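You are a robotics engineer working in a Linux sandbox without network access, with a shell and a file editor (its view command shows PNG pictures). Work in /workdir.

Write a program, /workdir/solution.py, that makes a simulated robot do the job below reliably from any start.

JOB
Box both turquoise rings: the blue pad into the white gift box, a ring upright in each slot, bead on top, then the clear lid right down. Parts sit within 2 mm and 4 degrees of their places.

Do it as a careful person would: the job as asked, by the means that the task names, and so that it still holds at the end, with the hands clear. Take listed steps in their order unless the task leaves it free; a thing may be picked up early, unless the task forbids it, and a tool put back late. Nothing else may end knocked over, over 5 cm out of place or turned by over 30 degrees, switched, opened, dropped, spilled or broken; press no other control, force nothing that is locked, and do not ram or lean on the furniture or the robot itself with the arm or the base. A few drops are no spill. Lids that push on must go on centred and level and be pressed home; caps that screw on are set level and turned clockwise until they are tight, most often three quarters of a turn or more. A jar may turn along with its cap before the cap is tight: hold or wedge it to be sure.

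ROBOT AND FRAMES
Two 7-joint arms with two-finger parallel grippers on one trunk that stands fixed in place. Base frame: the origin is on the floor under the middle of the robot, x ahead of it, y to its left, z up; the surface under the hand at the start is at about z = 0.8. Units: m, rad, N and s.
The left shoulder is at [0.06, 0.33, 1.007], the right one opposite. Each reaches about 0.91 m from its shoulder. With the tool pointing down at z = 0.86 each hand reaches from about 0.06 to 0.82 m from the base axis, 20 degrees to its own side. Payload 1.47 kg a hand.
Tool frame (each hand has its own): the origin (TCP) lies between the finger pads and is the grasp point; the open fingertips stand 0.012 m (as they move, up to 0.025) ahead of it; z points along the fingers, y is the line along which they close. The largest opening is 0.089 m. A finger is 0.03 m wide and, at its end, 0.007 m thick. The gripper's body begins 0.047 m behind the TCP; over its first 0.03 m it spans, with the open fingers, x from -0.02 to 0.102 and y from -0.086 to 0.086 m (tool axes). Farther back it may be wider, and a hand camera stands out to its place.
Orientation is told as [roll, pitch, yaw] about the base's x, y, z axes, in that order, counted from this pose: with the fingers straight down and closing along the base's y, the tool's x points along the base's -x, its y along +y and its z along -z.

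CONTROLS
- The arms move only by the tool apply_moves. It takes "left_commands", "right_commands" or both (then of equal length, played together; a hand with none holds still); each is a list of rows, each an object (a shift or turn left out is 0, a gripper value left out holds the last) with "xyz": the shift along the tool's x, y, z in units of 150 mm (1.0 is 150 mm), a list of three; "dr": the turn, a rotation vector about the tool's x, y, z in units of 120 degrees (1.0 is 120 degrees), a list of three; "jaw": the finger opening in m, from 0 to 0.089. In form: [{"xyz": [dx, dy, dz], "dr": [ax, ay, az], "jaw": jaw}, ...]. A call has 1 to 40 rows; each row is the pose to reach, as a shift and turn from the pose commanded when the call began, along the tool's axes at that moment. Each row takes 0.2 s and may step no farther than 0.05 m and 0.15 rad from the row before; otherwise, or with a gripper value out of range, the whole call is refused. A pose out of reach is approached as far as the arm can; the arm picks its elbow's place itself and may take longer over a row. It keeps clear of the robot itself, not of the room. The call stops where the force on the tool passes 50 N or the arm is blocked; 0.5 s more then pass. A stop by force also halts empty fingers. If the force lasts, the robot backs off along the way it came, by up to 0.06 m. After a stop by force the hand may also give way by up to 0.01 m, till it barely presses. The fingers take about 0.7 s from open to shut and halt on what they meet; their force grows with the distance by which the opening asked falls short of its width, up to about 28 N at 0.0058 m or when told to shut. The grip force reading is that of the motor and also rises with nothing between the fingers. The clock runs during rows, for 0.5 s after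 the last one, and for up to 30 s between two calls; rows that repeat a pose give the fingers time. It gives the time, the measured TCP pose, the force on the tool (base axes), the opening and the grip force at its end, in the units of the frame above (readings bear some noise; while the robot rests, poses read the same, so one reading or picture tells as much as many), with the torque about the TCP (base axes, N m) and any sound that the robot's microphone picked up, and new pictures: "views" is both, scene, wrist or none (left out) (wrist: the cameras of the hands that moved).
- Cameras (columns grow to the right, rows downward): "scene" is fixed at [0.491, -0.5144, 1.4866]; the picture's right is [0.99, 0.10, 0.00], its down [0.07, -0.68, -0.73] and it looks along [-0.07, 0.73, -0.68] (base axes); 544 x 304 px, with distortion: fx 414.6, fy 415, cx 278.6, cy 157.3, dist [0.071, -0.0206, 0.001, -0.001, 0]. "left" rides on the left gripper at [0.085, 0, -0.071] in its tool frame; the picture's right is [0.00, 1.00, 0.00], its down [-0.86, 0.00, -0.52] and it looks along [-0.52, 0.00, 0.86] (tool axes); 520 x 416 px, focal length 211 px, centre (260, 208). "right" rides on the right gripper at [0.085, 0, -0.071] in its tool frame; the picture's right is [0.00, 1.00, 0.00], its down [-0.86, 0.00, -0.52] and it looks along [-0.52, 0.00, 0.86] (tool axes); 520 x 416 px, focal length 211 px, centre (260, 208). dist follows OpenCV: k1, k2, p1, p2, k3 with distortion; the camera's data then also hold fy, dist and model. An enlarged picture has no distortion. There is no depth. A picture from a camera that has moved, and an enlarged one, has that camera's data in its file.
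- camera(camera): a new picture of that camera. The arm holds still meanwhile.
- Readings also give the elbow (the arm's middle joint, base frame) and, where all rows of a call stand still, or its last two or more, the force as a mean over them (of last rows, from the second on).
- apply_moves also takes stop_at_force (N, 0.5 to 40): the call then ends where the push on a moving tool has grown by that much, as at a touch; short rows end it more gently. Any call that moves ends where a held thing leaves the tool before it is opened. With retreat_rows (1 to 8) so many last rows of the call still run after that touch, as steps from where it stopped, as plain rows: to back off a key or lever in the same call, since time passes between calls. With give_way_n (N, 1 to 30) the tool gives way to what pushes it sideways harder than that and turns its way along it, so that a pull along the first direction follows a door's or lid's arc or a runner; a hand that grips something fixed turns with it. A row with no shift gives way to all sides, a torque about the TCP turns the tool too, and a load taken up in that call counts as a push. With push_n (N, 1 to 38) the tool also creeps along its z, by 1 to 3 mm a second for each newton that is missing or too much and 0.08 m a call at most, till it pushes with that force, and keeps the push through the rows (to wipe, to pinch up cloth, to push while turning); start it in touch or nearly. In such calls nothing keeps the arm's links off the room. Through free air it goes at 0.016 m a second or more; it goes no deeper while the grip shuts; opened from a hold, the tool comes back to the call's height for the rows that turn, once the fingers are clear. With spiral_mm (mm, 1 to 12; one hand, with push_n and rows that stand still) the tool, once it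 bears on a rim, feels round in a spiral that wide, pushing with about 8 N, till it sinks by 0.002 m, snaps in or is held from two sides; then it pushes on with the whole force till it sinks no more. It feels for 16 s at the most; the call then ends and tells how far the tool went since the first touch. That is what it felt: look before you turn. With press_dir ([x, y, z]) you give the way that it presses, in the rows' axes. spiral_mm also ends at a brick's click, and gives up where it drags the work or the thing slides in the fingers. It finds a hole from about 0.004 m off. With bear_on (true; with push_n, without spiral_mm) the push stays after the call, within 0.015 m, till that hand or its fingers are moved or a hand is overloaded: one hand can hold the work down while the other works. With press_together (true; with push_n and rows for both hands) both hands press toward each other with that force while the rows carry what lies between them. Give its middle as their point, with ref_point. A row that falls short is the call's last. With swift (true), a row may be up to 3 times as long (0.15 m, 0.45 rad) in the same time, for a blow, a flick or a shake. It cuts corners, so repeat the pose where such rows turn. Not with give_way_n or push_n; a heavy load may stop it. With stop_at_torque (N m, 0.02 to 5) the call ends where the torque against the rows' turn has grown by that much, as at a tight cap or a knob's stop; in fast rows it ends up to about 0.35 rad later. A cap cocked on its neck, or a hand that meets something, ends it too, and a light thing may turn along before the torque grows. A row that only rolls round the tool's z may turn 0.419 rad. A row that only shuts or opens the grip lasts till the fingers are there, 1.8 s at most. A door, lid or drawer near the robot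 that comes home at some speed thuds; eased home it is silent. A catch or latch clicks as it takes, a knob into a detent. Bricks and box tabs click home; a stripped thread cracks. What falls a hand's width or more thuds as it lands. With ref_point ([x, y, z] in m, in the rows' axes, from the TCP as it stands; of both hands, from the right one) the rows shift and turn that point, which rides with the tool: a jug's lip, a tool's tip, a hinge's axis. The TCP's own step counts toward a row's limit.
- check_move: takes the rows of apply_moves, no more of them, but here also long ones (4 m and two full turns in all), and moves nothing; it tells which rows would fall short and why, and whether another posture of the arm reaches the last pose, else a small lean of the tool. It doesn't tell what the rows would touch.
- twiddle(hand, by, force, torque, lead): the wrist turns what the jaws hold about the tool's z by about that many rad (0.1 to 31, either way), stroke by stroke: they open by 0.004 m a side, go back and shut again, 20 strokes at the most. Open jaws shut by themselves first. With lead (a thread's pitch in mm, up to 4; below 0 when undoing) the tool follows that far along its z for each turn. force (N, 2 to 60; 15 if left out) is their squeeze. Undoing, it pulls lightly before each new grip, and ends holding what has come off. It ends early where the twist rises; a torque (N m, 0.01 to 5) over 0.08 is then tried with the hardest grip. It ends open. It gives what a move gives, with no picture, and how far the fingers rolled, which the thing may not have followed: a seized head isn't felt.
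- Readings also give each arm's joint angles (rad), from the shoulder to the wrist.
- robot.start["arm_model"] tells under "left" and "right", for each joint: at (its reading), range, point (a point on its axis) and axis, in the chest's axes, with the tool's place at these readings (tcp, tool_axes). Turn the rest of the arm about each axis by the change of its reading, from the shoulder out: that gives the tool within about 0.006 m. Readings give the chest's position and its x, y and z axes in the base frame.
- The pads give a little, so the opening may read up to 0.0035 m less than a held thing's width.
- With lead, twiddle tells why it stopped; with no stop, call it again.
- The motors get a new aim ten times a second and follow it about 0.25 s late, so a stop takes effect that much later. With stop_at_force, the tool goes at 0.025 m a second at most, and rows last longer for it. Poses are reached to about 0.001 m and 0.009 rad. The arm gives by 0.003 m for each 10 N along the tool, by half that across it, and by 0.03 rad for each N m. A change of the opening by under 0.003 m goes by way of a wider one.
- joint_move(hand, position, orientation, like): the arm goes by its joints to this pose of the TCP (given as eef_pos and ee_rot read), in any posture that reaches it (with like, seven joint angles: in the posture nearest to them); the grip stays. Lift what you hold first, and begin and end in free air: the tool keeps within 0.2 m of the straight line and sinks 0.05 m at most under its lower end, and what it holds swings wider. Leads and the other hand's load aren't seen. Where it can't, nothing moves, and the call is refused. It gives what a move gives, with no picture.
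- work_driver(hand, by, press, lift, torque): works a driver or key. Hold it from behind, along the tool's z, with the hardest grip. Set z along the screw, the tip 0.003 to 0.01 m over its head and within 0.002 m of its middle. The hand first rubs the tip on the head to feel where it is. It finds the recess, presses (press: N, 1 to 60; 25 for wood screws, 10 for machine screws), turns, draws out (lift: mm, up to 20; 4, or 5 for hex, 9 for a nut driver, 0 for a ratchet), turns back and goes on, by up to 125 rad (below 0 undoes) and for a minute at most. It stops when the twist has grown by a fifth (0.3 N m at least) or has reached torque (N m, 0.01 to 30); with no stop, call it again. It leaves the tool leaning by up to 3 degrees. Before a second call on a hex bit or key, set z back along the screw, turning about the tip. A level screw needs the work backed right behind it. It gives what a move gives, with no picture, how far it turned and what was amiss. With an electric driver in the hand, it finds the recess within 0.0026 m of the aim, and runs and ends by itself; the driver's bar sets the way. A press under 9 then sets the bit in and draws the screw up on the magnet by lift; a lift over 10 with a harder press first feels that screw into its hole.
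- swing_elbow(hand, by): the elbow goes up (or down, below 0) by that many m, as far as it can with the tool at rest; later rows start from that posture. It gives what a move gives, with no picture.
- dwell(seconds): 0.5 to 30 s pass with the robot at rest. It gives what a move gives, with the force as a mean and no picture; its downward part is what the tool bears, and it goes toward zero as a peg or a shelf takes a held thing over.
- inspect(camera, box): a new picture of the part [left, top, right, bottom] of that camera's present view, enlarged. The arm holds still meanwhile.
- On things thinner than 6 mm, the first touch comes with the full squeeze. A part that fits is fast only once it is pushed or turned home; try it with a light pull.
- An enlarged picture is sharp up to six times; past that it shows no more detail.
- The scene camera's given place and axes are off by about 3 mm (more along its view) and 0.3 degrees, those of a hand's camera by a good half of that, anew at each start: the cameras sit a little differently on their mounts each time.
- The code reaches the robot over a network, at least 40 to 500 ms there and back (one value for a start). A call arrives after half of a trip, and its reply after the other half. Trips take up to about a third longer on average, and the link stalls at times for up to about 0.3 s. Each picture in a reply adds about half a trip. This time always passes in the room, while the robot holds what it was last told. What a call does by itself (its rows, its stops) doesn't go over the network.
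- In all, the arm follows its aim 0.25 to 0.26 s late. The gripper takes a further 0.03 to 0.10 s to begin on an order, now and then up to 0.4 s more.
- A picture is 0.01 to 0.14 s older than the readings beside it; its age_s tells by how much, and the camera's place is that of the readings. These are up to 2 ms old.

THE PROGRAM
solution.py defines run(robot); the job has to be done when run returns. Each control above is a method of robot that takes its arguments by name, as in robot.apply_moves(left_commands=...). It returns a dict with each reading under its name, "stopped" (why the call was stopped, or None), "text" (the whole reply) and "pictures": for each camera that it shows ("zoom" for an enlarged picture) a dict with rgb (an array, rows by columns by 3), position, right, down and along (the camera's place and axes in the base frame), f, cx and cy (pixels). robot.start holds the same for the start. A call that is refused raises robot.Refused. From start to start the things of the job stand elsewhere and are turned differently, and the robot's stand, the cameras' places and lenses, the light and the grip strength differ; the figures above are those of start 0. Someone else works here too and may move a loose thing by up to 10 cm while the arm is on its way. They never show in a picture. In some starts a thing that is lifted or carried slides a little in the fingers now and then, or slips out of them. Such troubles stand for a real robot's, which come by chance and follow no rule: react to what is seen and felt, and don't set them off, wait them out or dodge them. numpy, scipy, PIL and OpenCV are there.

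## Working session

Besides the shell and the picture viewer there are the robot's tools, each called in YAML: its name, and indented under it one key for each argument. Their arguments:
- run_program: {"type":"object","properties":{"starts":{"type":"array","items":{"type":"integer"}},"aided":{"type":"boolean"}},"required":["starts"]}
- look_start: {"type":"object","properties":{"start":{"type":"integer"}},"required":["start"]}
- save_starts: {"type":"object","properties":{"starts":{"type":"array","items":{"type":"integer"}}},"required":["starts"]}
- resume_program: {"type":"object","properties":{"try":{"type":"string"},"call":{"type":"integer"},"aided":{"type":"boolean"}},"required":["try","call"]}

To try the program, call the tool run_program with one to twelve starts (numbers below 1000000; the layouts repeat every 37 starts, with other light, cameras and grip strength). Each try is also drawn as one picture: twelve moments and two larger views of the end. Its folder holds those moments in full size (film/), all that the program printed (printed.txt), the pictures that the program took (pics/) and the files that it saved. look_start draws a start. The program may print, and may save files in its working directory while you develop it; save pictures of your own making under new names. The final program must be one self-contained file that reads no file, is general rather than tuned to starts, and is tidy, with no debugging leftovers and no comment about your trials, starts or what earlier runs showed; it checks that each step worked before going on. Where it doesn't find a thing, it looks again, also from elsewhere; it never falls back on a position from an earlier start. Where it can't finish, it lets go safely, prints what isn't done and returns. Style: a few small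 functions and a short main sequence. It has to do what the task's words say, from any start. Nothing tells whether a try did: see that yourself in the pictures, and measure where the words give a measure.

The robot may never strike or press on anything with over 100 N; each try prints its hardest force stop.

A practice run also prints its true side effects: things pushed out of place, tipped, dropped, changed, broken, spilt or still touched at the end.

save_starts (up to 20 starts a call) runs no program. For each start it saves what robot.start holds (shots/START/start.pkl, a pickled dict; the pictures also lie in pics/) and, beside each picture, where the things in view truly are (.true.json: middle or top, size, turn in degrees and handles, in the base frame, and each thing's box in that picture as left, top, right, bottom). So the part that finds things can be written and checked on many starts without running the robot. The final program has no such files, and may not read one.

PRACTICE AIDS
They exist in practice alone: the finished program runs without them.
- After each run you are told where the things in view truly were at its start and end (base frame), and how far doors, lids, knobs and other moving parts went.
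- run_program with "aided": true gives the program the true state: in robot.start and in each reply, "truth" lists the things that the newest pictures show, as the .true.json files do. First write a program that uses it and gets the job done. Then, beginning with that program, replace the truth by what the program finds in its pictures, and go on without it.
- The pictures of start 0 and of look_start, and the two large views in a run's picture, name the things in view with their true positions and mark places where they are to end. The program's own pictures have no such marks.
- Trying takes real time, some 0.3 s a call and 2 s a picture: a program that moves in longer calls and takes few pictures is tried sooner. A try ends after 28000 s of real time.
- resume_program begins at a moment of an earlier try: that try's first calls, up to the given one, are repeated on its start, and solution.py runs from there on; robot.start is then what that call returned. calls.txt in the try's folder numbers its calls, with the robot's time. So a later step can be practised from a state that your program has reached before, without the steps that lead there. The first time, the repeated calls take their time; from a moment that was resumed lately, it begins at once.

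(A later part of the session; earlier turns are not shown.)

```bash
cd /workdir && ls && wc -l src/* && cat src/a_geom.py src/b_vision.py
```

```text
build.sh
dev
pics
runs
shots
solution.py
src
start0
summ.py
view
  228 src/a_geom.py
  292 src/b_vision.py
  165 src/c_arm.py
  133 src/d_bench.py
  127 src/e_plan.py
  159 src/f_steps.py
 1104 total
"""Box two rings: the pad into the gift box, a ring into each slot, the lid on top.

Lengths are in mm and angles in degrees; a pose is a 4 x 4 matrix in the base frame.
Every part is found by fitting its outline to pictures from the hand cameras.
"""
from collections import namedtuple
from itertools import combinations, product

import cv2
import numpy as np
from numpy.linalg import inv, norm
from scipy.spatial.transform import Rotation

TABLE = 800.0


class Trouble(Exception):
    """A step did not work out; it can be tried again after a new look."""


# ---------------------------------------------------------------- poses

def shift(x=0.0, y=0.0, z=0.0):
    pose = np.eye(4)
    pose[:3, 3] = x, y, z
    return pose


def turn(x=0.0, y=0.0, z=0.0):
    """The turn by a rotation vector."""
    pose = np.eye(4)
    pose[:3, :3] = Rotation.from_rotvec([x, y, z], degrees=True).as_matrix()
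    return pose


def turn_of(pose):
    return Rotation.from_matrix(pose[:3, :3]).as_rotvec(degrees=True)


def moved(pose, points):
    return np.asarray(points, float) @ pose[:3, :3].T + pose[:3, 3]


def unit(vectors):
    return vectors / np.maximum(norm(vectors, axis=-1, keepdims=True), 1e-9)


def heading(pose):
    return np.degrees(np.arctan2(pose[1, 0], pose[0, 0]))


def tilt(pose):
    return np.degrees(np.arccos(np.clip(pose[2, 2], -1, 1)))


def levelled(pose):
    return shift(*pose[:3, 3]) @ turn(z=heading(pose))


def gap(a, b):
    """Distance and angle between two poses."""
    step = inv(a) @ b
    return norm(step[:3, 3]), norm(turn_of(step))


# ---------------------------------------------------------------- shapes

def cuboid(x, y, z):
    """Lowest and highest corner, from three ranges; a number stands for plus and minus."""
    return np.array([(-r, r) if np.isscalar(r) else sorted(r) for r in (x, y, z)], float).T


def corners(solid):
    return np.array(list(product(*solid.T)))


def walls(inner, outer, top):
    ranges = [(inner, outer), (-inner, -outer)]
    return ([cuboid(r, outer, (0, top)) for r in ranges]
            + [cuboid(outer, r, (0, top)) for r in ranges])


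def rectangle(x, y, z, y0=0.0):
    ends = [(x, y0 + y, z), (-x, y0 + y, z), (-x, y0 - y, z), (x, y0 - y, z)]
    return list(zip(ends, ends[1:] + ends[:1]))


def wireframe(x, y, top):
    posts = [((a, b, 0), (a, b, top)) for a in (x, -x) for b in (y, -y)]
    return rectangle(x, y, 0) + rectangle(x, y, top) + posts


def surface(solids, spacing=4.0):
    """Points spread over the faces of solids."""
    points = []
    for solid in solids:
        grid = np.array(list(product(*(np.linspace(low, high, int((high - low) / spacing) + 2)
                                       for low, high in solid.T))))
        points.append(grid[((grid == solid[0]) | (grid == solid[1])).any(1)])
    return np.vstack(points)


def along_lines(lines, spacing):
    """Evenly spaced points on line segments, and the lines' directions there."""
    points, directions = [], []
    for start, end in np.array(lines, float):
        count = max(2, round(norm(end - start) / spacing))
        points += list(start + np.outer((np.arange(count) + 1) / (count + 1), end - start))
        directions += [unit(end - start)] * count
    return np.array(points), np.array(directions)


def hidden(points, eye, solids):
    """Which points cannot be seen from the eye because a solid is in between."""
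    covered = np.zeros(len(points), bool)
    rays = eye - points + 1e-9
    for low, high in solids:
        a, b = (low + 0.2 - points) / rays, (high - 0.2 - points) / rays
        enter, leave = np.minimum(a, b).max(1), np.maximum(a, b).min(1)
        covered |= (enter < leave) & (leave > 0) & (enter < 1)
    return covered


class Block:
    """A part with straight edges; its origin is the middle of its foot."""

    def __init__(self, solids, lines, cue, clear=False, fixed=False):
        self.solids, self.cue, self.clear, self.fixed = solids, cue, clear, fixed
        self.points, self.directions = along_lines(lines, 3.0)
        self.corners = np.vstack([corners(solid) for solid in solids])
        self.half, self.height = self.corners.max(0)[:2], self.corners[:, 2].max()
        self.middle = np.array([0, 0, self.height / 2])
        self.radius = norm(self.corners - self.middle, axis=1).max()
        self.skin = surface([cuboid(*self.half + 0.3, (0, self.height + 0.3))])

    def outline(self, eye, view):
        """Edge points and directions seen from the eye, by the colour cue that shows them."""
        seen = ~hidden(self.points, eye, self.solids)
        return [("colour", self.points[seen], self.directions[seen])]


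def support(normals, half, power):
    """The points of a rounded cushion at which it has these outward normals."""
    dual = power / (power - 1)
    size = np.abs(normals * half) + 1e-9
    scale = (size ** dual).sum(-1, keepdims=True) ** (1 / power)
    return half * np.sign(normals) * size ** (dual - 1) / scale


class Ring:
    """The origin is the middle of the band, y goes through the hole, z points at the bead."""

    band_radius, band_section = 9.2, np.array([0.6, 1.45])
    bead, bead_half, bead_power = np.array([0, 0, 12.8]), np.array([7.45, 5.5, 2.6]), 2.8
    solids = [cuboid(9.8, 1.5, 9.8), cuboid(7.5, 5.5, (9.8, 16))]
    skin = surface(solids)
    middle, radius, clear = np.array([0, 0, 3.0]), 15.0, False

    def band(self, count):
        """Points on the middle line of the band, and its directions there."""
        angle = np.radians(np.linspace(40, 320, count))
        sin, cos, zero = np.sin(angle), np.cos(angle), np.zeros(count)
        return self.band_radius * np.c_[sin, zero, cos], np.c_[cos, zero, -sin]

    def outline(self, eye, view):
        sight = unit(eye - self.bead)
        first = unit(np.cross(sight, [0.3, 0.5, 0.8]))
        angle = np.linspace(0, 2 * np.pi, 40, endpoint=False)[:, None]
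        normals = np.cos(angle) * first + np.sin(angle) * np.cross(sight, first)
        bead = self.bead + support(normals, self.bead_half, self.bead_power)
        line, directions = self.band(36)
        across = unit(np.cross(directions, eye - line))
        section = np.c_[(across * unit(line)).sum(1), across[:, 1]]
        section = support(section, self.band_section, 3.0)
        edge = section[:, :1] * unit(line) + section[:, 1:] * [0, 1, 0]
        band, directions = np.vstack([line + edge, line - edge]), np.vstack([directions] * 2)
        seen = ~hidden(band, eye, [cuboid(7.8, 5.8, (9.5, 15.5))])
        return [("turquoise", bead, np.cross(sight, normals)),
                ("colour", band[seen], directions[seen])]


def fingertip(opening):
    """How far the fingertips stand ahead of the TCP; the fingers swing on links."""
    return np.sqrt(55.0 ** 2 - (opening / 2 - 9.0) ** 2) - 29.9


def finger_solids(opening):
    tip, solids = fingertip(opening), []
    for side in (1, -1):
        face = side * opening / 2
        solids += [cuboid(15.5, (face, face + 7 * side), (tip - 40, tip)),
                   cuboid(15.5, (face, face + 14 * side), (tip - 60, tip - 15))]
    return solids


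class Fingers:
    """The outline of a hand's own fingers, by which its camera is calibrated."""

    def outline(self, eye, view):
        tip, lines = fingertip(view.opening) - 0.9, []
        for side in (1, -1):
            face, plate, back = side * (view.opening / 2 + np.array([0, 2.5, 6.93]))
            lines += [((15.85, plate, tip - 1.1), (15.85, back, tip - 1.1)),
                      ((15.85, back, tip - 1.1), (15.85, back, tip - 13)),
                      ((-14.45, face, tip - 4), (-14.45, face, tip - 33))]
            if view.opening > 40:
                lines += [((12, face, tip), (-12, face, tip))]
        return [("colour", *along_lines(lines, 1.0))]


PAD_SLOT, HOLDER_SLOT = 10.45, 20.9    # from the part's middle, along its y
SLOT_DEPTH, BOX_FLOOR, BOX_SHOULDER, BOX_RIM = 11.0, 3.8, 11.8, 18.4


def slot_lines(y, top):
    return rectangle(10.55, 2.45, top, y) + rectangle(10.55, 2.45, top, -y)


PAD = Block([cuboid(22.2, 22.2, (0, 19.4))],
            wireframe(22.2, 22.2, 19.4) + slot_lines(PAD_SLOT, 19.4), "blue")
HOLDER = Block([cuboid(18.8, 41.6, (0, 17.8))],
               wireframe(18.8, 41.6, 17.8) + slot_lines(HOLDER_SLOT, 17.8), "brown", fixed=True)
BOX = Block([cuboid(28.8, 28.8, (0, BOX_FLOOR))] + walls(22.8, 28.8, BOX_SHOULDER)
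            + walls(22.8, 25.4, BOX_RIM),
            wireframe(28.8, 28.8, BOX_SHOULDER) + rectangle(25.4, 25.4, BOX_RIM)
            + rectangle(22.8, 22.8, BOX_RIM), "blue", fixed=True)
LID = Block([cuboid(28.8, 28.8, (0, 34.6))], wireframe(28.8, 28.8, 34.6), "dim", clear=True)
RING = Ring()


# ---------------------------------------------------------------- pictures and fits

def turquoise(rgb):
    red, green, blue = np.moveaxis(rgb, -1, 0)
    return (np.minimum(green, blue) - red) / (green + 20)


CUES = {
    "colour": lambda rgb: rgb,
    "turquoise": lambda rgb: 200 * np.clip(turquoise(rgb), -0.1, 0.3),
    "blue": lambda rgb: np.log((rgb[..., 2] + 10) / (rgb[..., 0] + 10)),
    "dim": lambda rgb: 0.6 * np.log(rgb[..., 2] + 10) - 2 * np.log(rgb[..., 0] + 10),
    "brown": lambda rgb: np.log((rgb[..., 0] + 10) / (rgb[..., 1] + 10)),
}


def sample(image, pixels):
    """The image's values at sub-pixel places, given as rows x columns x 2."""
    return cv2.remap(image, pixels.astype(np.float32), None, cv2.INTER_LINEAR,
                     borderMode=cv2.BORDER_REPLICATE)


class View:
    """A picture from a hand camera, with the poses of that camera and hand."""

    def __init__(self, picture, camera, tool, opening):
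        self.rgb = cv2.GaussianBlur(picture["rgb"].astype(np.float32), (0, 0), 0.9)
        self.camera, self.tool, self.opening = camera, tool, opening
        self.eye, self.focal = camera[:3, 3], picture["f"]
        self.centre = np.array([picture["cx"], picture["cy"]]) - 0.5
        self.covers = [(tool, finger_solids(opening) + [cuboid(22, 50, (-130, -40))])]
        self.cues = {}

    def cue(self, name):
        if name not in self.cues:
            self.cues[name] = CUES[name](self.rgb)
        return self.cues[name]

    def project(self, points):
        local = (points - self.eye) @ self.camera[:3, :3]
        return local[..., :2] / local[..., 2:] * self.focal + self.centre

    def ray(self, pixel):
        return unit(self.camera[:3, :3] @ np.r_[(pixel - self.centre) / self.focal, 1])

    def at_height(self, pixel, z):
        ray = self.ray(pixel)
        return self.eye + ray * (z - self.eye[2]) / ray[2]

    def scale(self, point):
        """Pixels per mm at a point."""
        return self.focal / ((point - self.eye) @ self.camera[:3, 2])

    def normals(self, points, directions):
        along = unit(self.project(points + 0.1 * directions) - self.project(points))
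        return np.stack([-along[..., 1], along[..., 0]], -1)

    def shows(self, points, covers=()):
        """Which points lie in the picture with nothing known in front of them."""
        pixels = self.project(points)
        seen = ((pixels > 3) & (pixels < np.array(self.rgb.shape[1::-1]) - 4)).all(1)
        seen &= (points - self.eye) @ self.camera[:3, 2] > 0
        for pose, solids in covers:
            back = inv(pose)
            seen &= ~hidden(moved(back, points), moved(back, self.eye), solids)
        return seen

    def edges(self, cue, pixels, normals, reach):
        """Offsets along the normals to the best edges within reach, and their strengths."""
        steps = np.arange(-reach - 1, reach + 1.01, 0.5)
        line = pixels[:, None] + steps[:, None] * normals[:, None]
        aside = 2 * normals[:, None, ::-1] * [1, -1]
        profile = sum(np.atleast_3d(sample(self.cue(cue), line + k * aside)) for k in (-1, 0, 1))
        slope, steps = norm(profile[:, 2:] - profile[:, :-2], axis=2) / 3, steps[1:-1]
        before, at, after = slope[:, :-2], slope[:, 1:-1], slope[:, 2:]
        peaks = at * (at >= before) * (at >= after)
        best = np.argmax(peaks * np.exp(-(steps[1:-1] / reach) ** 2), 1)
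        before, at, after, peak = (a[np.arange(len(best)), best]
                                   for a in (before, at, after, peaks))
        fine = 0.25 * (before - after) / np.minimum(before - 2 * at + after, -1e-6)
        return steps[1:-1][best] + np.clip(fine, -0.5, 0.5), peak


Fit = namedtuple("Fit", "pose quality")    # quality: the share of the outline that lies on edges
WIDE_REACHES = (5, 3, 1.5, 0.7, 0.5)


def best(fits):
    return max(fits, key=lambda fit: fit.quality, default=Fit(None, 0.0))


def edge_errors(shape, pose, view, covers, reach):
    """Per outline point: mm to the nearest edge, its weight, and its change with the pose."""
    scale, rows = view.scale(pose[:3, 3]), []
    for cue, local, directions in shape.outline(moved(inv(pose), view.eye), view):
        seen = view.shows(moved(pose, local), view.covers + covers)
        if not seen.any():
            continue
        local, points = local[seen], moved(pose, local[seen])
        pixels = view.project(points)
        normals = view.normals(points, directions[seen] @ pose[:3, :3].T)
        offsets, strengths = view.edges(cue, pixels, normals, max(2.0, reach * scale))
        by_shift = np.stack([((view.project(points + 0.01 * axis) - pixels) * normals).sum(1)
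                             for axis in pose[:3, :3].T], 1) / (0.01 * scale)
        by_turn = np.radians(np.cross(local, by_shift))
        rows.append(np.c_[offsets / scale, np.clip(strengths / 3 - 0.3, 0, 1), by_shift, by_turn])
    return np.vstack(rows or [np.zeros((0, 8))])


def refine(shape, guess, views, spread, covers=(), reaches=(1.5, 1.0, 0.7, 0.5, 0.5)):
    """The pose near a guess that lays the outline on the pictures' edges.

    spread tells how far the guess may be off along and about its own x, y and z.
    """
    pose, trust = guess, np.diag(0.3 / np.square(spread))
    for reach in np.repeat(reaches, 2):
        rows = np.vstack([edge_errors(shape, pose, view, list(covers), reach) for view in views])
        if len(rows) < 15:
            return Fit(guess, 0.0)
        errors, weights, slopes = rows[:, 0], rows[:, 1], rows[:, 2:]
        weighted = slopes.T * weights / (1 + (3 * errors / reach) ** 2)
        drift = inv(guess) @ pose
        pull = weighted @ errors - trust @ np.r_[drift[:3, 3], turn_of(drift)]
        step = np.linalg.solve(weighted @ slopes + trust, pull)
        pose = pose @ shift(*step[:3]) @ turn(*step[3:])
    return Fit(pose, np.mean((weights > 0.2) & (np.abs(errors) < 0.35)))


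def silhouette(shape, pose, view):
    """Points round a block's outer contour in a view, and their directions."""
    points = moved(pose, shape.corners)
    hull = points[cv2.convexHull(view.project(points).astype(np.float32), returnPoints=False)[:, 0]]
    return along_lines(list(zip(hull, np.roll(hull, -1, 0))), 4.0)


def scan(shape, view, guess, radius, covers=(), step=1.0):
    """The level pose near the guess at which a block's contour best shows its colour cue."""
    width = step * view.scale(guess[:3, 3])
    cue = cv2.GaussianBlur(view.cue(shape.cue), (0, 0), 0.5 * width)
    grid = np.arange(-radius, radius + 0.1, step)
    offsets = np.array(list(product(grid, grid, [0.0])))
    fits = [Fit(guess, -1.0)]
    for yaw in np.arange(0, 90 if np.ptp(shape.half) == 0 else 180, 3.0 * step):
        pose = levelled(guess) @ turn(z=yaw)
        points, directions = silhouette(shape, pose, view)
        seen = view.shows(points, view.covers + list(covers))
        if seen.mean() < 0.4:
            continue
        inward = width * view.normals(points[seen], directions[seen])
        pixels = view.project(points[seen] + offsets[:, None])
        rise = sample(cue, pixels + inward) - sample(cue, pixels - inward)
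        scores = (rise / (np.abs(rise) + 0.08)).mean(1)
        fits.append(Fit(shift(*offsets[scores.argmax()]) @ pose, scores.max()))
    return best(fits)


def search(shape, view, foot, covers):
    """The likeliest poses of a block anywhere in a view, best first."""
    x, y = np.meshgrid(np.arange(320, 850, 4.0), np.arange(-450, 451, 4.0))
    grid = np.dstack([x, y, np.full_like(x, foot + shape.middle[2])])
    seen = view.shows(grid.reshape(-1, 3), view.covers + covers).reshape(x.shape)
    cue = sample(view.cue(shape.cue), view.project(grid))
    cue = np.where(seen, np.clip(cue - np.median(cue[seen]), 0, 0.4), 0).astype(np.float32)
    bump = cv2.GaussianBlur(cue, (0, 0), 3) - cv2.GaussianBlur(cue, (0, 0), 7)
    peaks = (bump == cv2.dilate(bump, np.ones((9, 9)))) & (bump > 0.01)
    spots = grid[peaks][np.argsort(-bump[peaks])[:20]]
    fits = [scan(shape, view, shift(*spot[:2], foot), 18, covers, step=3.0) for spot in spots]
    return [pose for pose, score in sorted(fits, key=lambda fit: -fit.quality) if score > 0.25]


def scattered(shape, guess, count, distance, angle):
    """Poses strewn round a guess."""
    draws = np.random.default_rng(0).uniform(-1, 1, (count, 6))
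    return [guess @ shift(*shape.middle + distance * draw[:3]) @ turn(*angle * draw[3:])
            @ shift(*-shape.middle) for draw in draws]


def fit_block(shape, guess, views, covers, tilted=False):
    """A block's pose within some 15 mm of a guess; the slots tell how a pad is turned."""
    spread = (2, 2, 0.1, 0.1, 0.1, 3) if shape.fixed else (2, 2, 2, 2, 2, 3)
    if shape.fixed:
        guess = shift(*guess[:2, 3], TABLE + 0.3) @ turn(z=heading(guess))
    fit = refine(shape, guess, views, spread, covers)
    if fit.quality < 0.9:
        guess = scan(shape, views[-1], guess, 15, covers).pose
        starts = [guess] + [shift(*offset, 0) @ guess for offset in product((-1.2, 1.2), repeat=2)]
        fit = best([fit] + [refine(shape, start, views, spread, covers) for start in starts])
    if fit.quality < 0.65 and not shape.fixed and tilted:
        fit = best([fit] + [refine(shape, start, views, (5, 5, 5, 8, 8, 8), covers, WIDE_REACHES)
                            for start in scattered(shape, guess, 24, 6, 15)])
    if shape is PAD:
        fit = best([fit, refine(shape, fit.pose @ turn(z=90), views, spread, covers)])
    return fit


def beads_in(view, height):
    """The contours of the turquoise patches that have a bead's size at about this height."""
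    mask = (turquoise(view.rgb) > 0.1) & (view.rgb[..., 1] > 45)
    contours, _ = cv2.findContours(mask.astype(np.uint8), cv2.RETR_EXTERNAL, cv2.CHAIN_APPROX_NONE)
    hulls = [cv2.convexHull(contour)[:, 0].astype(np.float32) for contour in contours]
    sizes = [(cv2.contourArea(hull) + len(hull)) / view.scale(view.at_height(hull[0], height)) ** 2
             for hull in hulls]
    return [hull for hull, size in zip(hulls, sizes) if 25 < size < 300 and len(hull) > 2]


def middle_of(contour):
    moments = cv2.moments(contour)
    return np.array([moments["m10"], moments["m01"]]) / moments["m00"]


def meeting_point(views, pixels):
    """The point nearest to the rays through these pixels, and its largest miss."""
    sides = [np.eye(3) - np.outer(view.ray(pixel), view.ray(pixel))
             for view, pixel in zip(views, pixels)]
    point = np.linalg.solve(sum(sides), sum(side @ view.eye for side, view in zip(sides, views)))
    return point, max(norm(side @ (point - view.eye)) for side, view in zip(sides, views))


def ring_turns(step=7.0):
    """Evenly spread orientations of a ring, from upright to a little beyond lying."""
    angles = [(around, slant, spin - around)
              for slant in np.arange(0, 106, step)
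              for around in np.linspace(0, 360, 1 + int(360 / step * np.sin(np.radians(slant))),
                                        endpoint=False)
              for spin in np.arange(0, 180, step)]
    return Rotation.from_euler("ZYZ", angles, degrees=True).as_matrix()


def ring_scores(view, contour, bead, turns):
    """How well each orientation about the bead explains the band's lines and the bead's shape."""
    scale = view.scale(bead)
    dx, dy = (cv2.Sobel(view.rgb, cv2.CV_32F, *order) / 8 for order in ((1, 0), (0, 1)))
    grain = np.dstack([(dx * dx - dy * dy).sum(2), 2 * (dx * dy).sum(2)])
    grain = grain / (norm(grain, axis=2, keepdims=True) + 25)
    grain = cv2.GaussianBlur(grain, (0, 0), 0.7 * scale)
    cv2.fillConvexPoly(grain, contour.astype(np.int32), (0, 0))
    line, directions = RING.band(20)
    points = bead + (line - RING.bead) @ turns.transpose(0, 2, 1)
    x, y = np.moveaxis(view.normals(points, directions @ turns.transpose(0, 2, 1)), -1, 0)
    band = (sample(grain, view.project(points)) * np.stack([x * x - y * y, 2 * x * y], -1)).sum(2)
    sight, misfit = unit(bead - view.eye), 0.0
    rim = np.array([view.ray(pixel) for pixel in contour]) * norm(bead - view.eye)
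    for angle in np.radians(np.arange(0, 180, 30)):
        across = unit(np.cross(sight, view.camera[:3, :2] @ [np.cos(angle), np.sin(angle)]))
        local = across @ turns
        width = 2 * (support(local, RING.bead_half, RING.bead_power) * local).sum(1)
        misfit = misfit + np.abs(width - np.ptp(rim @ across)) / 6
    return band.mean(1) - 0.12 * misfit


def locate_bead(views, near, taken):
    """The bead nearest to a point, apart from those taken, and its contours in two views."""
    finds = []
    for contours in product(*(beads_in(view, near[2]) for view in views)):
        bead, miss = meeting_point(views, [middle_of(contour) for contour in contours])
        if miss < 2 and TABLE < bead[2] < TABLE + 65 and all(norm(bead - t) > 8 for t in taken):
            finds.append((bead, contours))
    return min(finds, key=lambda find: norm(find[0] - near), default=(None, None))


def at_rest(fit, views, covers):
    """The ring set exactly upright or lying, as it rests by itself, if the pictures agree."""
    for up in (0, 0, 1), (0, 0.988, 0.156), (0, -0.988, 0.156):
        swing = np.degrees(np.cross(up, fit.pose[2, :3]))
        if fit.pose[2, :3] @ up > 0 and norm(swing) < 8:
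            guess = fit.pose @ shift(*RING.bead) @ turn(*swing) @ shift(*-RING.bead)
            rested = refine(RING, guess, views, (1, 1, 1, *0.05 + 3 * np.round(np.abs(up))), covers)
            if rested.quality > fit.quality - 0.08:
                return rested
    return fit


def fit_ring(views, near, taken, covers):
    """A ring's whole pose from views of it from two sides."""
    bead, contours = locate_bead(views, near, taken)
    if bead is None:
        return Fit(None, 0.0)
    turns = ring_turns()
    sink = RING.bead[2] * turns[:, 2, 2] + RING.band_radius * norm(turns[:, 2, ::2], axis=1)
    turns = turns[bead[2] - sink > TABLE - 4]
    scores = sum(ring_scores(view, contour, bead, turns) for view, contour in zip(views, contours))
    fits = []
    for _ in range(5):
        guess = shift(*bead)
        guess[:3, :3] = turns[scores.argmax()]
        fit = refine(RING, guess @ shift(*-RING.bead), views, (2, 2, 2, 6, 6, 6), covers)
        fits.append(fit)
        alike = (turns[:, :, 2] @ guess[:3, 2] > 0.98) & (abs(turns[:, :, 0] @ guess[:3, 0]) > 0.97)
        scores = np.where(alike, -np.inf, scores)
    return at_rest(best(fits), views, covers)
```

```bash
cd /workdir && cat src/c_arm.py src/d_bench.py
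```

```text
# ---------------------------------------------------------------- the arms

DOWN = np.diag([-1.0, 1.0, -1.0, 1.0])    # the tool with its fingers straight down
WIDE = 88.0                               # finger opening that clears the camera's view
CLEAR = TABLE + 46                        # nothing on the bench stands as high as this
STRETCH = 625.0                           # the farthest that a wrist gets from its shoulder
BODY = np.vstack([corners(solid) for solid in (
    cuboid(20, 75, (-47, -80)), cuboid(40, 65, (-80, -260)),
    cuboid((-52, -20), 18, (-78, -122)), cuboid((68, 100), 16, (-62, -100)))])


def lowest(pose, points):
    return moved(pose, points)[:, 2].min()


def finger_corners(opening):
    return np.vstack([corners(solid) for solid in finger_solids(opening)])


class Arm:
    """One arm with its gripper and camera."""

    def __init__(self, robot, side):
        self.robot, self.side, self.sign = robot, side, 1 if side == "left" else -1
        self.shoulder = 1000 * np.array(robot.start["chest position"]) + [60, 330 * self.sign, 0]
        self.rest = shift(360, 300 * self.sign, TABLE + 250) @ turn(z=20 * self.sign) @ DOWN
        self.read(robot.start)
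        self.aim, self.lens = self.pose, robot.start["pictures"][side]
        camera = shift(*1000 * np.array(self.lens["position"]))
        axes = np.array([self.lens[axis] for axis in ("right", "down", "along")]).T
        camera[:3, :3] = Rotation.from_matrix(axes).as_matrix()
        self.mount, self.calibrated = inv(self.pose) @ camera, False
        self.load = None    # the part in the fingers and its pose in the tool frame

    def read(self, reply):
        pose = shift(*1000 * np.array(reply[self.side + "_eef_pos"]))
        pose[:3, :3] = Rotation.from_euler("xyz", reply[self.side + "_ee_rot"]).as_matrix()
        self.pose, self.opening = pose @ DOWN, 1000 * reply[self.side + "_opening"]
        self.force = np.array(reply[self.side + "_force"])

    def angles(self, pose):
        """The bearing from the shoulder, the wrist's twist from it, and the tool's lean."""
        x, y, _ = pose[:3, 3] - self.shoulder
        _, _, sine, cosine = Rotation.from_matrix((pose @ DOWN)[:3, :3]).as_quat()
        bearing, yaw = np.degrees(np.arctan2(y, x)), 2 * np.degrees(np.arctan2(sine, cosine))
        twist = (self.sign * (yaw - bearing) + 40) % 360 - 40
        return bearing, twist, turn_of(turn(z=-yaw) @ pose @ DOWN)

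    def stretch(self, pose):
        """The distance from the shoulder to the wrist."""
        flange, axis = pose[:3, 3] - 247 * pose[:3, 2] - self.shoulder, pose[:3, 2]
        return norm(flange - 76 * unit(flange - (flange @ axis) * axis))

    def facing(self, place, twist):
        """A pose at a place with this twist, leaning outward as far as the reach demands."""
        bearing = self.angles(shift(*place) @ DOWN)[0]
        poses = [shift(*place) @ turn(z=bearing) @ turn(y=-lean) @ turn(z=self.sign * twist) @ DOWN
                 for lean in range(0, 36, 5)]
        return next((pose for pose in poses if self.stretch(pose) < STRETCH - 10), poses[-1])

    def path(self, start, goal, step, swing=7.5):
        """Poses along a straight line, turning the way that the wrist's range allows."""
        ends = []
        for pose in (start, goal):
            bearing, twist, lean = self.angles(pose)
            ends.append(np.r_[pose[:3, 3], bearing + self.sign * twist, lean])
        way = ends[1] - ends[0]
        count = max(norm(way[:3]) / step, (abs(way[3]) + norm(way[4:])) / swing)
        return [shift(*at[:3]) @ turn(z=at[3]) @ turn(*at[4:]) @ DOWN
                for at in np.linspace(*ends, int(count) + 2)[1:]]

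    def commands(self, poses, **more):
        steps = [inv(self.aim) @ pose for pose in poses]
        return {self.side + "_commands": [
            dict(xyz=(step[:3, 3] / 150).tolist(), dr=(turn_of(step) / 120).tolist(), **more)
            for step in steps]}

    def reaches(self, poses):
        """Whether the robot expects to get through these poses in their order."""
        rows = [row for start, goal in zip([self.aim] + poses, poses)
                for row in self.path(start, goal, 300, 60)]
        return "fall short" not in self.robot.check_move(**self.commands(rows))["text"]

    def play(self, poses, jaw=None, **options):
        """Run through poses in one call; tells why it stopped early, or None."""
        more = {} if jaw is None else {"jaw": float(np.clip(jaw, 0, WIDE)) / 1000}
        reply = self.robot.apply_moves(**self.commands(poses, **more), **options)
        self.read(reply)
        self.aim = self.pose if reply["stopped"] else poses[-1]
        return reply["stopped"]

    def follow(self, poses, jaw=None):
        """Run through poses in free air, and learn from where the hand comes to rest."""
        poses = poses + poses[-1:] * 2
        for first in range(0, len(poses), 20):
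            if self.play(poses[first:first + 20], jaw):
                raise Trouble(f"the {self.side} hand was stopped on its way")
        miss = inv(self.aim) @ self.pose
        share = 1.0 if norm(miss[:3, 3]) > 2.5 or norm(turn_of(miss)) > 1.5 else 0.3
        self.aim = self.aim @ shift(*share * miss[:3, 3]) @ turn(*share * turn_of(miss))
        return share < 1

    def move(self, goal, jaw=None, step=35.0):
        if not any(self.follow(self.path(self.aim, goal, step), jaw) for _ in range(3)):
            raise Trouble(f"the {self.side} hand did not get where it was sent")

    def above(self, pose):
        """The pose raised until the hand and its load clear everything on the bench."""
        points = [BODY, finger_corners(20)]
        if self.load:
            points.append(moved(self.load[1], self.load[0].shape.skin))
        return shift(z=max(0, CLEAR - lowest(pose, np.vstack(points)))) @ pose

    def travel(self, goal, jaw=None):
        """Rise, cross the bench and stop over a goal."""
        if self.above(self.aim)[2, 3] > self.aim[2, 3] + 2:
            self.move(self.above(self.aim), step=10)
        goal = self.above(goal)
        if not self.follow([self.above(pose) for pose in self.path(self.aim, goal, 30)], jaw):
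            self.move(goal)

    def settle(self, goal, tolerance):
        """Get the measured pose onto the goal; the arm ignores small steps, so it hops."""
        for attempt in range(10):
            miss = norm((goal - self.pose)[:3, 3] * [1, 1, 0.4])
            if miss < tolerance + 0.03 * attempt and gap(goal, self.pose)[1] < 0.7:
                return
            self.follow([shift(z=2.5) @ goal, goal])

    def feel(self, goal, force=3.0, step=1.0):
        """Go toward a goal until something pushes back; tells how far above it the hand is."""
        poses = self.path(self.aim, goal, max(step, gap(self.aim, goal)[0] / 37))
        self.play(poses + [goal], stop_at_force=force)
        return self.pose[2, 3] - goal[2, 3]

    def grip(self, jaw):
        self.play([self.aim] * 3, jaw)

    def look(self, point=None, radius=None):
        """The camera's whole view, or an enlarged one of a ball round a point."""
        camera = self.pose @ self.mount
        if point is None:
            picture = self.robot.camera(camera=self.side)["pictures"][self.side]
            return View(picture, camera, self.pose, self.opening)
        whole, size = View(self.lens, camera, self.pose, 0), np.array(self.lens["rgb"].shape[1::-1])
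        half = size * np.clip(1.1 * radius * whole.scale(point) / size[1], 1 / 12, 0.5)
        corner = np.clip(whole.project(point) - half, 0, size - 2 * half)
        box = np.r_[corner.astype(int), corner.astype(int) + (2 * half).astype(int)].tolist()
        picture = self.robot.inspect(camera=self.side, box=box)["pictures"]["zoom"]
        return View(picture, camera, self.pose, self.opening)

    def calibrate(self):
        """Find where the camera really sits, from the outline of the hand's own fingers."""
        views = []
        for jaw in (20, 75):
            self.grip(jaw)
            view = self.look(moved(self.pose, [0, 0, 8]), 21 + 0.44 * jaw)
            view.covers = []
            views.append(view)
        pose, quality = refine(Fingers(), self.pose, views, (4, 4, 4, 0.15, 0.15, 0.15),
                               reaches=(7, 5, 3, 1.5, 0.7, 0.5))
        if quality > 0.8:
            self.mount, self.calibrated = inv(pose) @ self.pose @ self.mount, True


# ---------------------------------------------------------------- where things are

VANTAGES = [(510, 110, 25), (620, 110, 20), (560, 20, 120), (620, 100, 200)]    # x, |y|, twist
GOOD = 0.6    # the least quality of a fit that is believed


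class Part:
    def __init__(self, name, shape):
        self.name, self.shape, self.pose = name, shape, None

    @property
    def middle(self):
        return moved(self.pose, self.shape.middle)


class Bench:
    """The two arms and what is known of the parts."""

    def __init__(self, robot):
        self.arms = [Arm(robot, side) for side in ("right", "left")]
        self.pad, self.holder = Part("pad", PAD), Part("ring holder", HOLDER)
        self.box, self.lid = Part("box", BOX), Part("lid", LID)
        self.rings = [Part("first ring", RING), Part("second ring", RING)]
        self.parts = [self.pad, self.holder, self.box, self.lid] + self.rings

    def others(self, part):
        return [other for other in self.parts if other is not part and other.pose is not None]

    def covers(self, part):
        return [(other.pose, other.shape.solids) for other in self.others(part)
                if not other.shape.clear]

    def use(self, arm):
        """Make room for an arm and see that its camera is calibrated."""
        other = self.arms[arm is self.arms[0]]
        if gap(other.pose, other.rest)[0] > 10:
            other.travel(other.rest, WIDE)
        for x, y, twist in VANTAGES:
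            if not arm.calibrated:
                arm.travel(arm.facing((x, arm.sign * y, TABLE + 220), twist))
                arm.calibrate()
        return arm

    def close_views(self, part, radius):
        """Views of a part from one side after another, the least hidden first."""
        point = part.middle
        arm = self.use(min(self.arms, key=lambda arm: norm(point - arm.shoulder)
                           + 0.3 * min(norm(point - arm.pose[:3, 3]), 200)))
        solids = [(other.pose, other.shape.solids) for other in self.others(part)]
        skin = moved(part.pose, part.shape.skin)

        def drawback(pose):
            eye = (pose @ arm.mount)[:3, 3]
            unseen = np.any([hidden(moved(inv(at), skin), moved(inv(at), eye), solid)
                             for at, solid in solids] + [skin[:, 2] < 0], axis=0).mean()
            near = sum(gap(pose, done)[1] < 60 for done in used)
            return unseen + near + abs(arm.angles(pose)[1] - arm.angles(arm.pose)[1]) / 1000

        height = max(CLEAR, point[2] + 25) + 30
        poses, used = [arm.facing((*point[:2], height), twist) for twist in range(20, 291, 45)], []
        while len(used) < 5:
            used.append(poses.pop(int(np.argmin([drawback(pose) for pose in poses]))))
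            arm.travel(used[-1], WIDE)
            yield arm.look(point, radius)

    def examine(self, part, host=None):
        """Measure a part, and the one that it may sit in, from close by; tells if it was there."""
        views, fit = [], Fit(None, 0.0)
        for view in self.close_views(part, max(part.shape.radius + 8, 38 if host else 28)):
            views.append(view)
            if len(views) < 2:
                continue
            if host and len(views) == 2:
                self.refit(host, views)
            if part.shape is RING:
                taken = [moved(ring.pose, RING.bead) for ring in self.others(part)
                         if ring.shape is RING]
                fit = best([fit] + [fit_ring([other, view], part.middle, taken, self.covers(part))
                                    for other in views[:-1]])
            else:
                fit = best([fit, fit_block(part.shape, part.pose, views[-2:], self.covers(part), True)])
            if fit.quality > 0.75 or len(views) > 2 and not 0.35 < fit.quality < GOOD:
                break
        part.pose = fit.pose if fit.quality > GOOD else None
        return part.pose is not None

    def refit(self, part, views):
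        """Correct a block's pose by these views; tells if it was still about there."""
        fit = fit_block(part.shape, part.pose, views, self.covers(part))
        if fit.quality > GOOD:
            part.pose = fit.pose
        return fit.quality > GOOD

    def seek_block(self, part, arm, view, foot=TABLE):
        """Look for a block in a wide view and check the likely places in enlarged ones."""
        covers, shape = self.covers(part), part.shape
        guesses = [guess for guess in search(shape, view, foot, covers)
                   if all(norm(guess[:2, 3] - other.middle[:2]) > 25 for other in self.others(part)
                          if other.shape in (PAD, HOLDER, BOX) and shape is LID)]
        for guess in guesses[:3]:
            zoom = arm.look(moved(guess, shape.middle), shape.radius + 15)
            fit = fit_block(shape, guess, [zoom], covers)
            if fit.quality > GOOD + 0.1:
                return fit.pose
        return None

    def seek_rings(self, view):
        """Examine the bead-like patches of a wide view, those amid the other parts first."""
        centre = np.mean([part.middle for part in self.others(None)] or [(560, 0, TABLE)], axis=0)
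        spots = [view.at_height(middle_of(hull), TABLE + 20) for hull in beads_in(view, TABLE + 20)]
        for spot in sorted(spots, key=lambda spot: norm(spot - centre)):
            known = [moved(ring.pose, RING.bead) for ring in self.rings if ring.pose is not None]
            sight = unit(spot - view.eye)
            if len(known) == 2 or norm(spot - centre) > 300 or not 320 < spot[0] < 830:
                continue
            if all(norm(np.cross(bead - view.eye, sight)) > 9 for bead in known):
                ring = next(ring for ring in self.rings if ring.pose is None)
                ring.pose = shift(*spot - RING.bead)
                self.examine(ring)

    def survey(self):
        """Find every part whose place is not known, from one vantage after another."""
        for (x, y, twist), arm in product(VANTAGES, self.arms):
            if all(part.pose is not None for part in self.parts):
                return
            self.use(arm).travel(arm.facing((x, arm.sign * y, TABLE + 220), twist), WIDE)
            view = arm.look()
            for part in self.parts:
                if part.pose is None and part.shape is not RING:
                    part.pose = self.seek_block(part, arm, view)
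            self.seek_rings(view)
```

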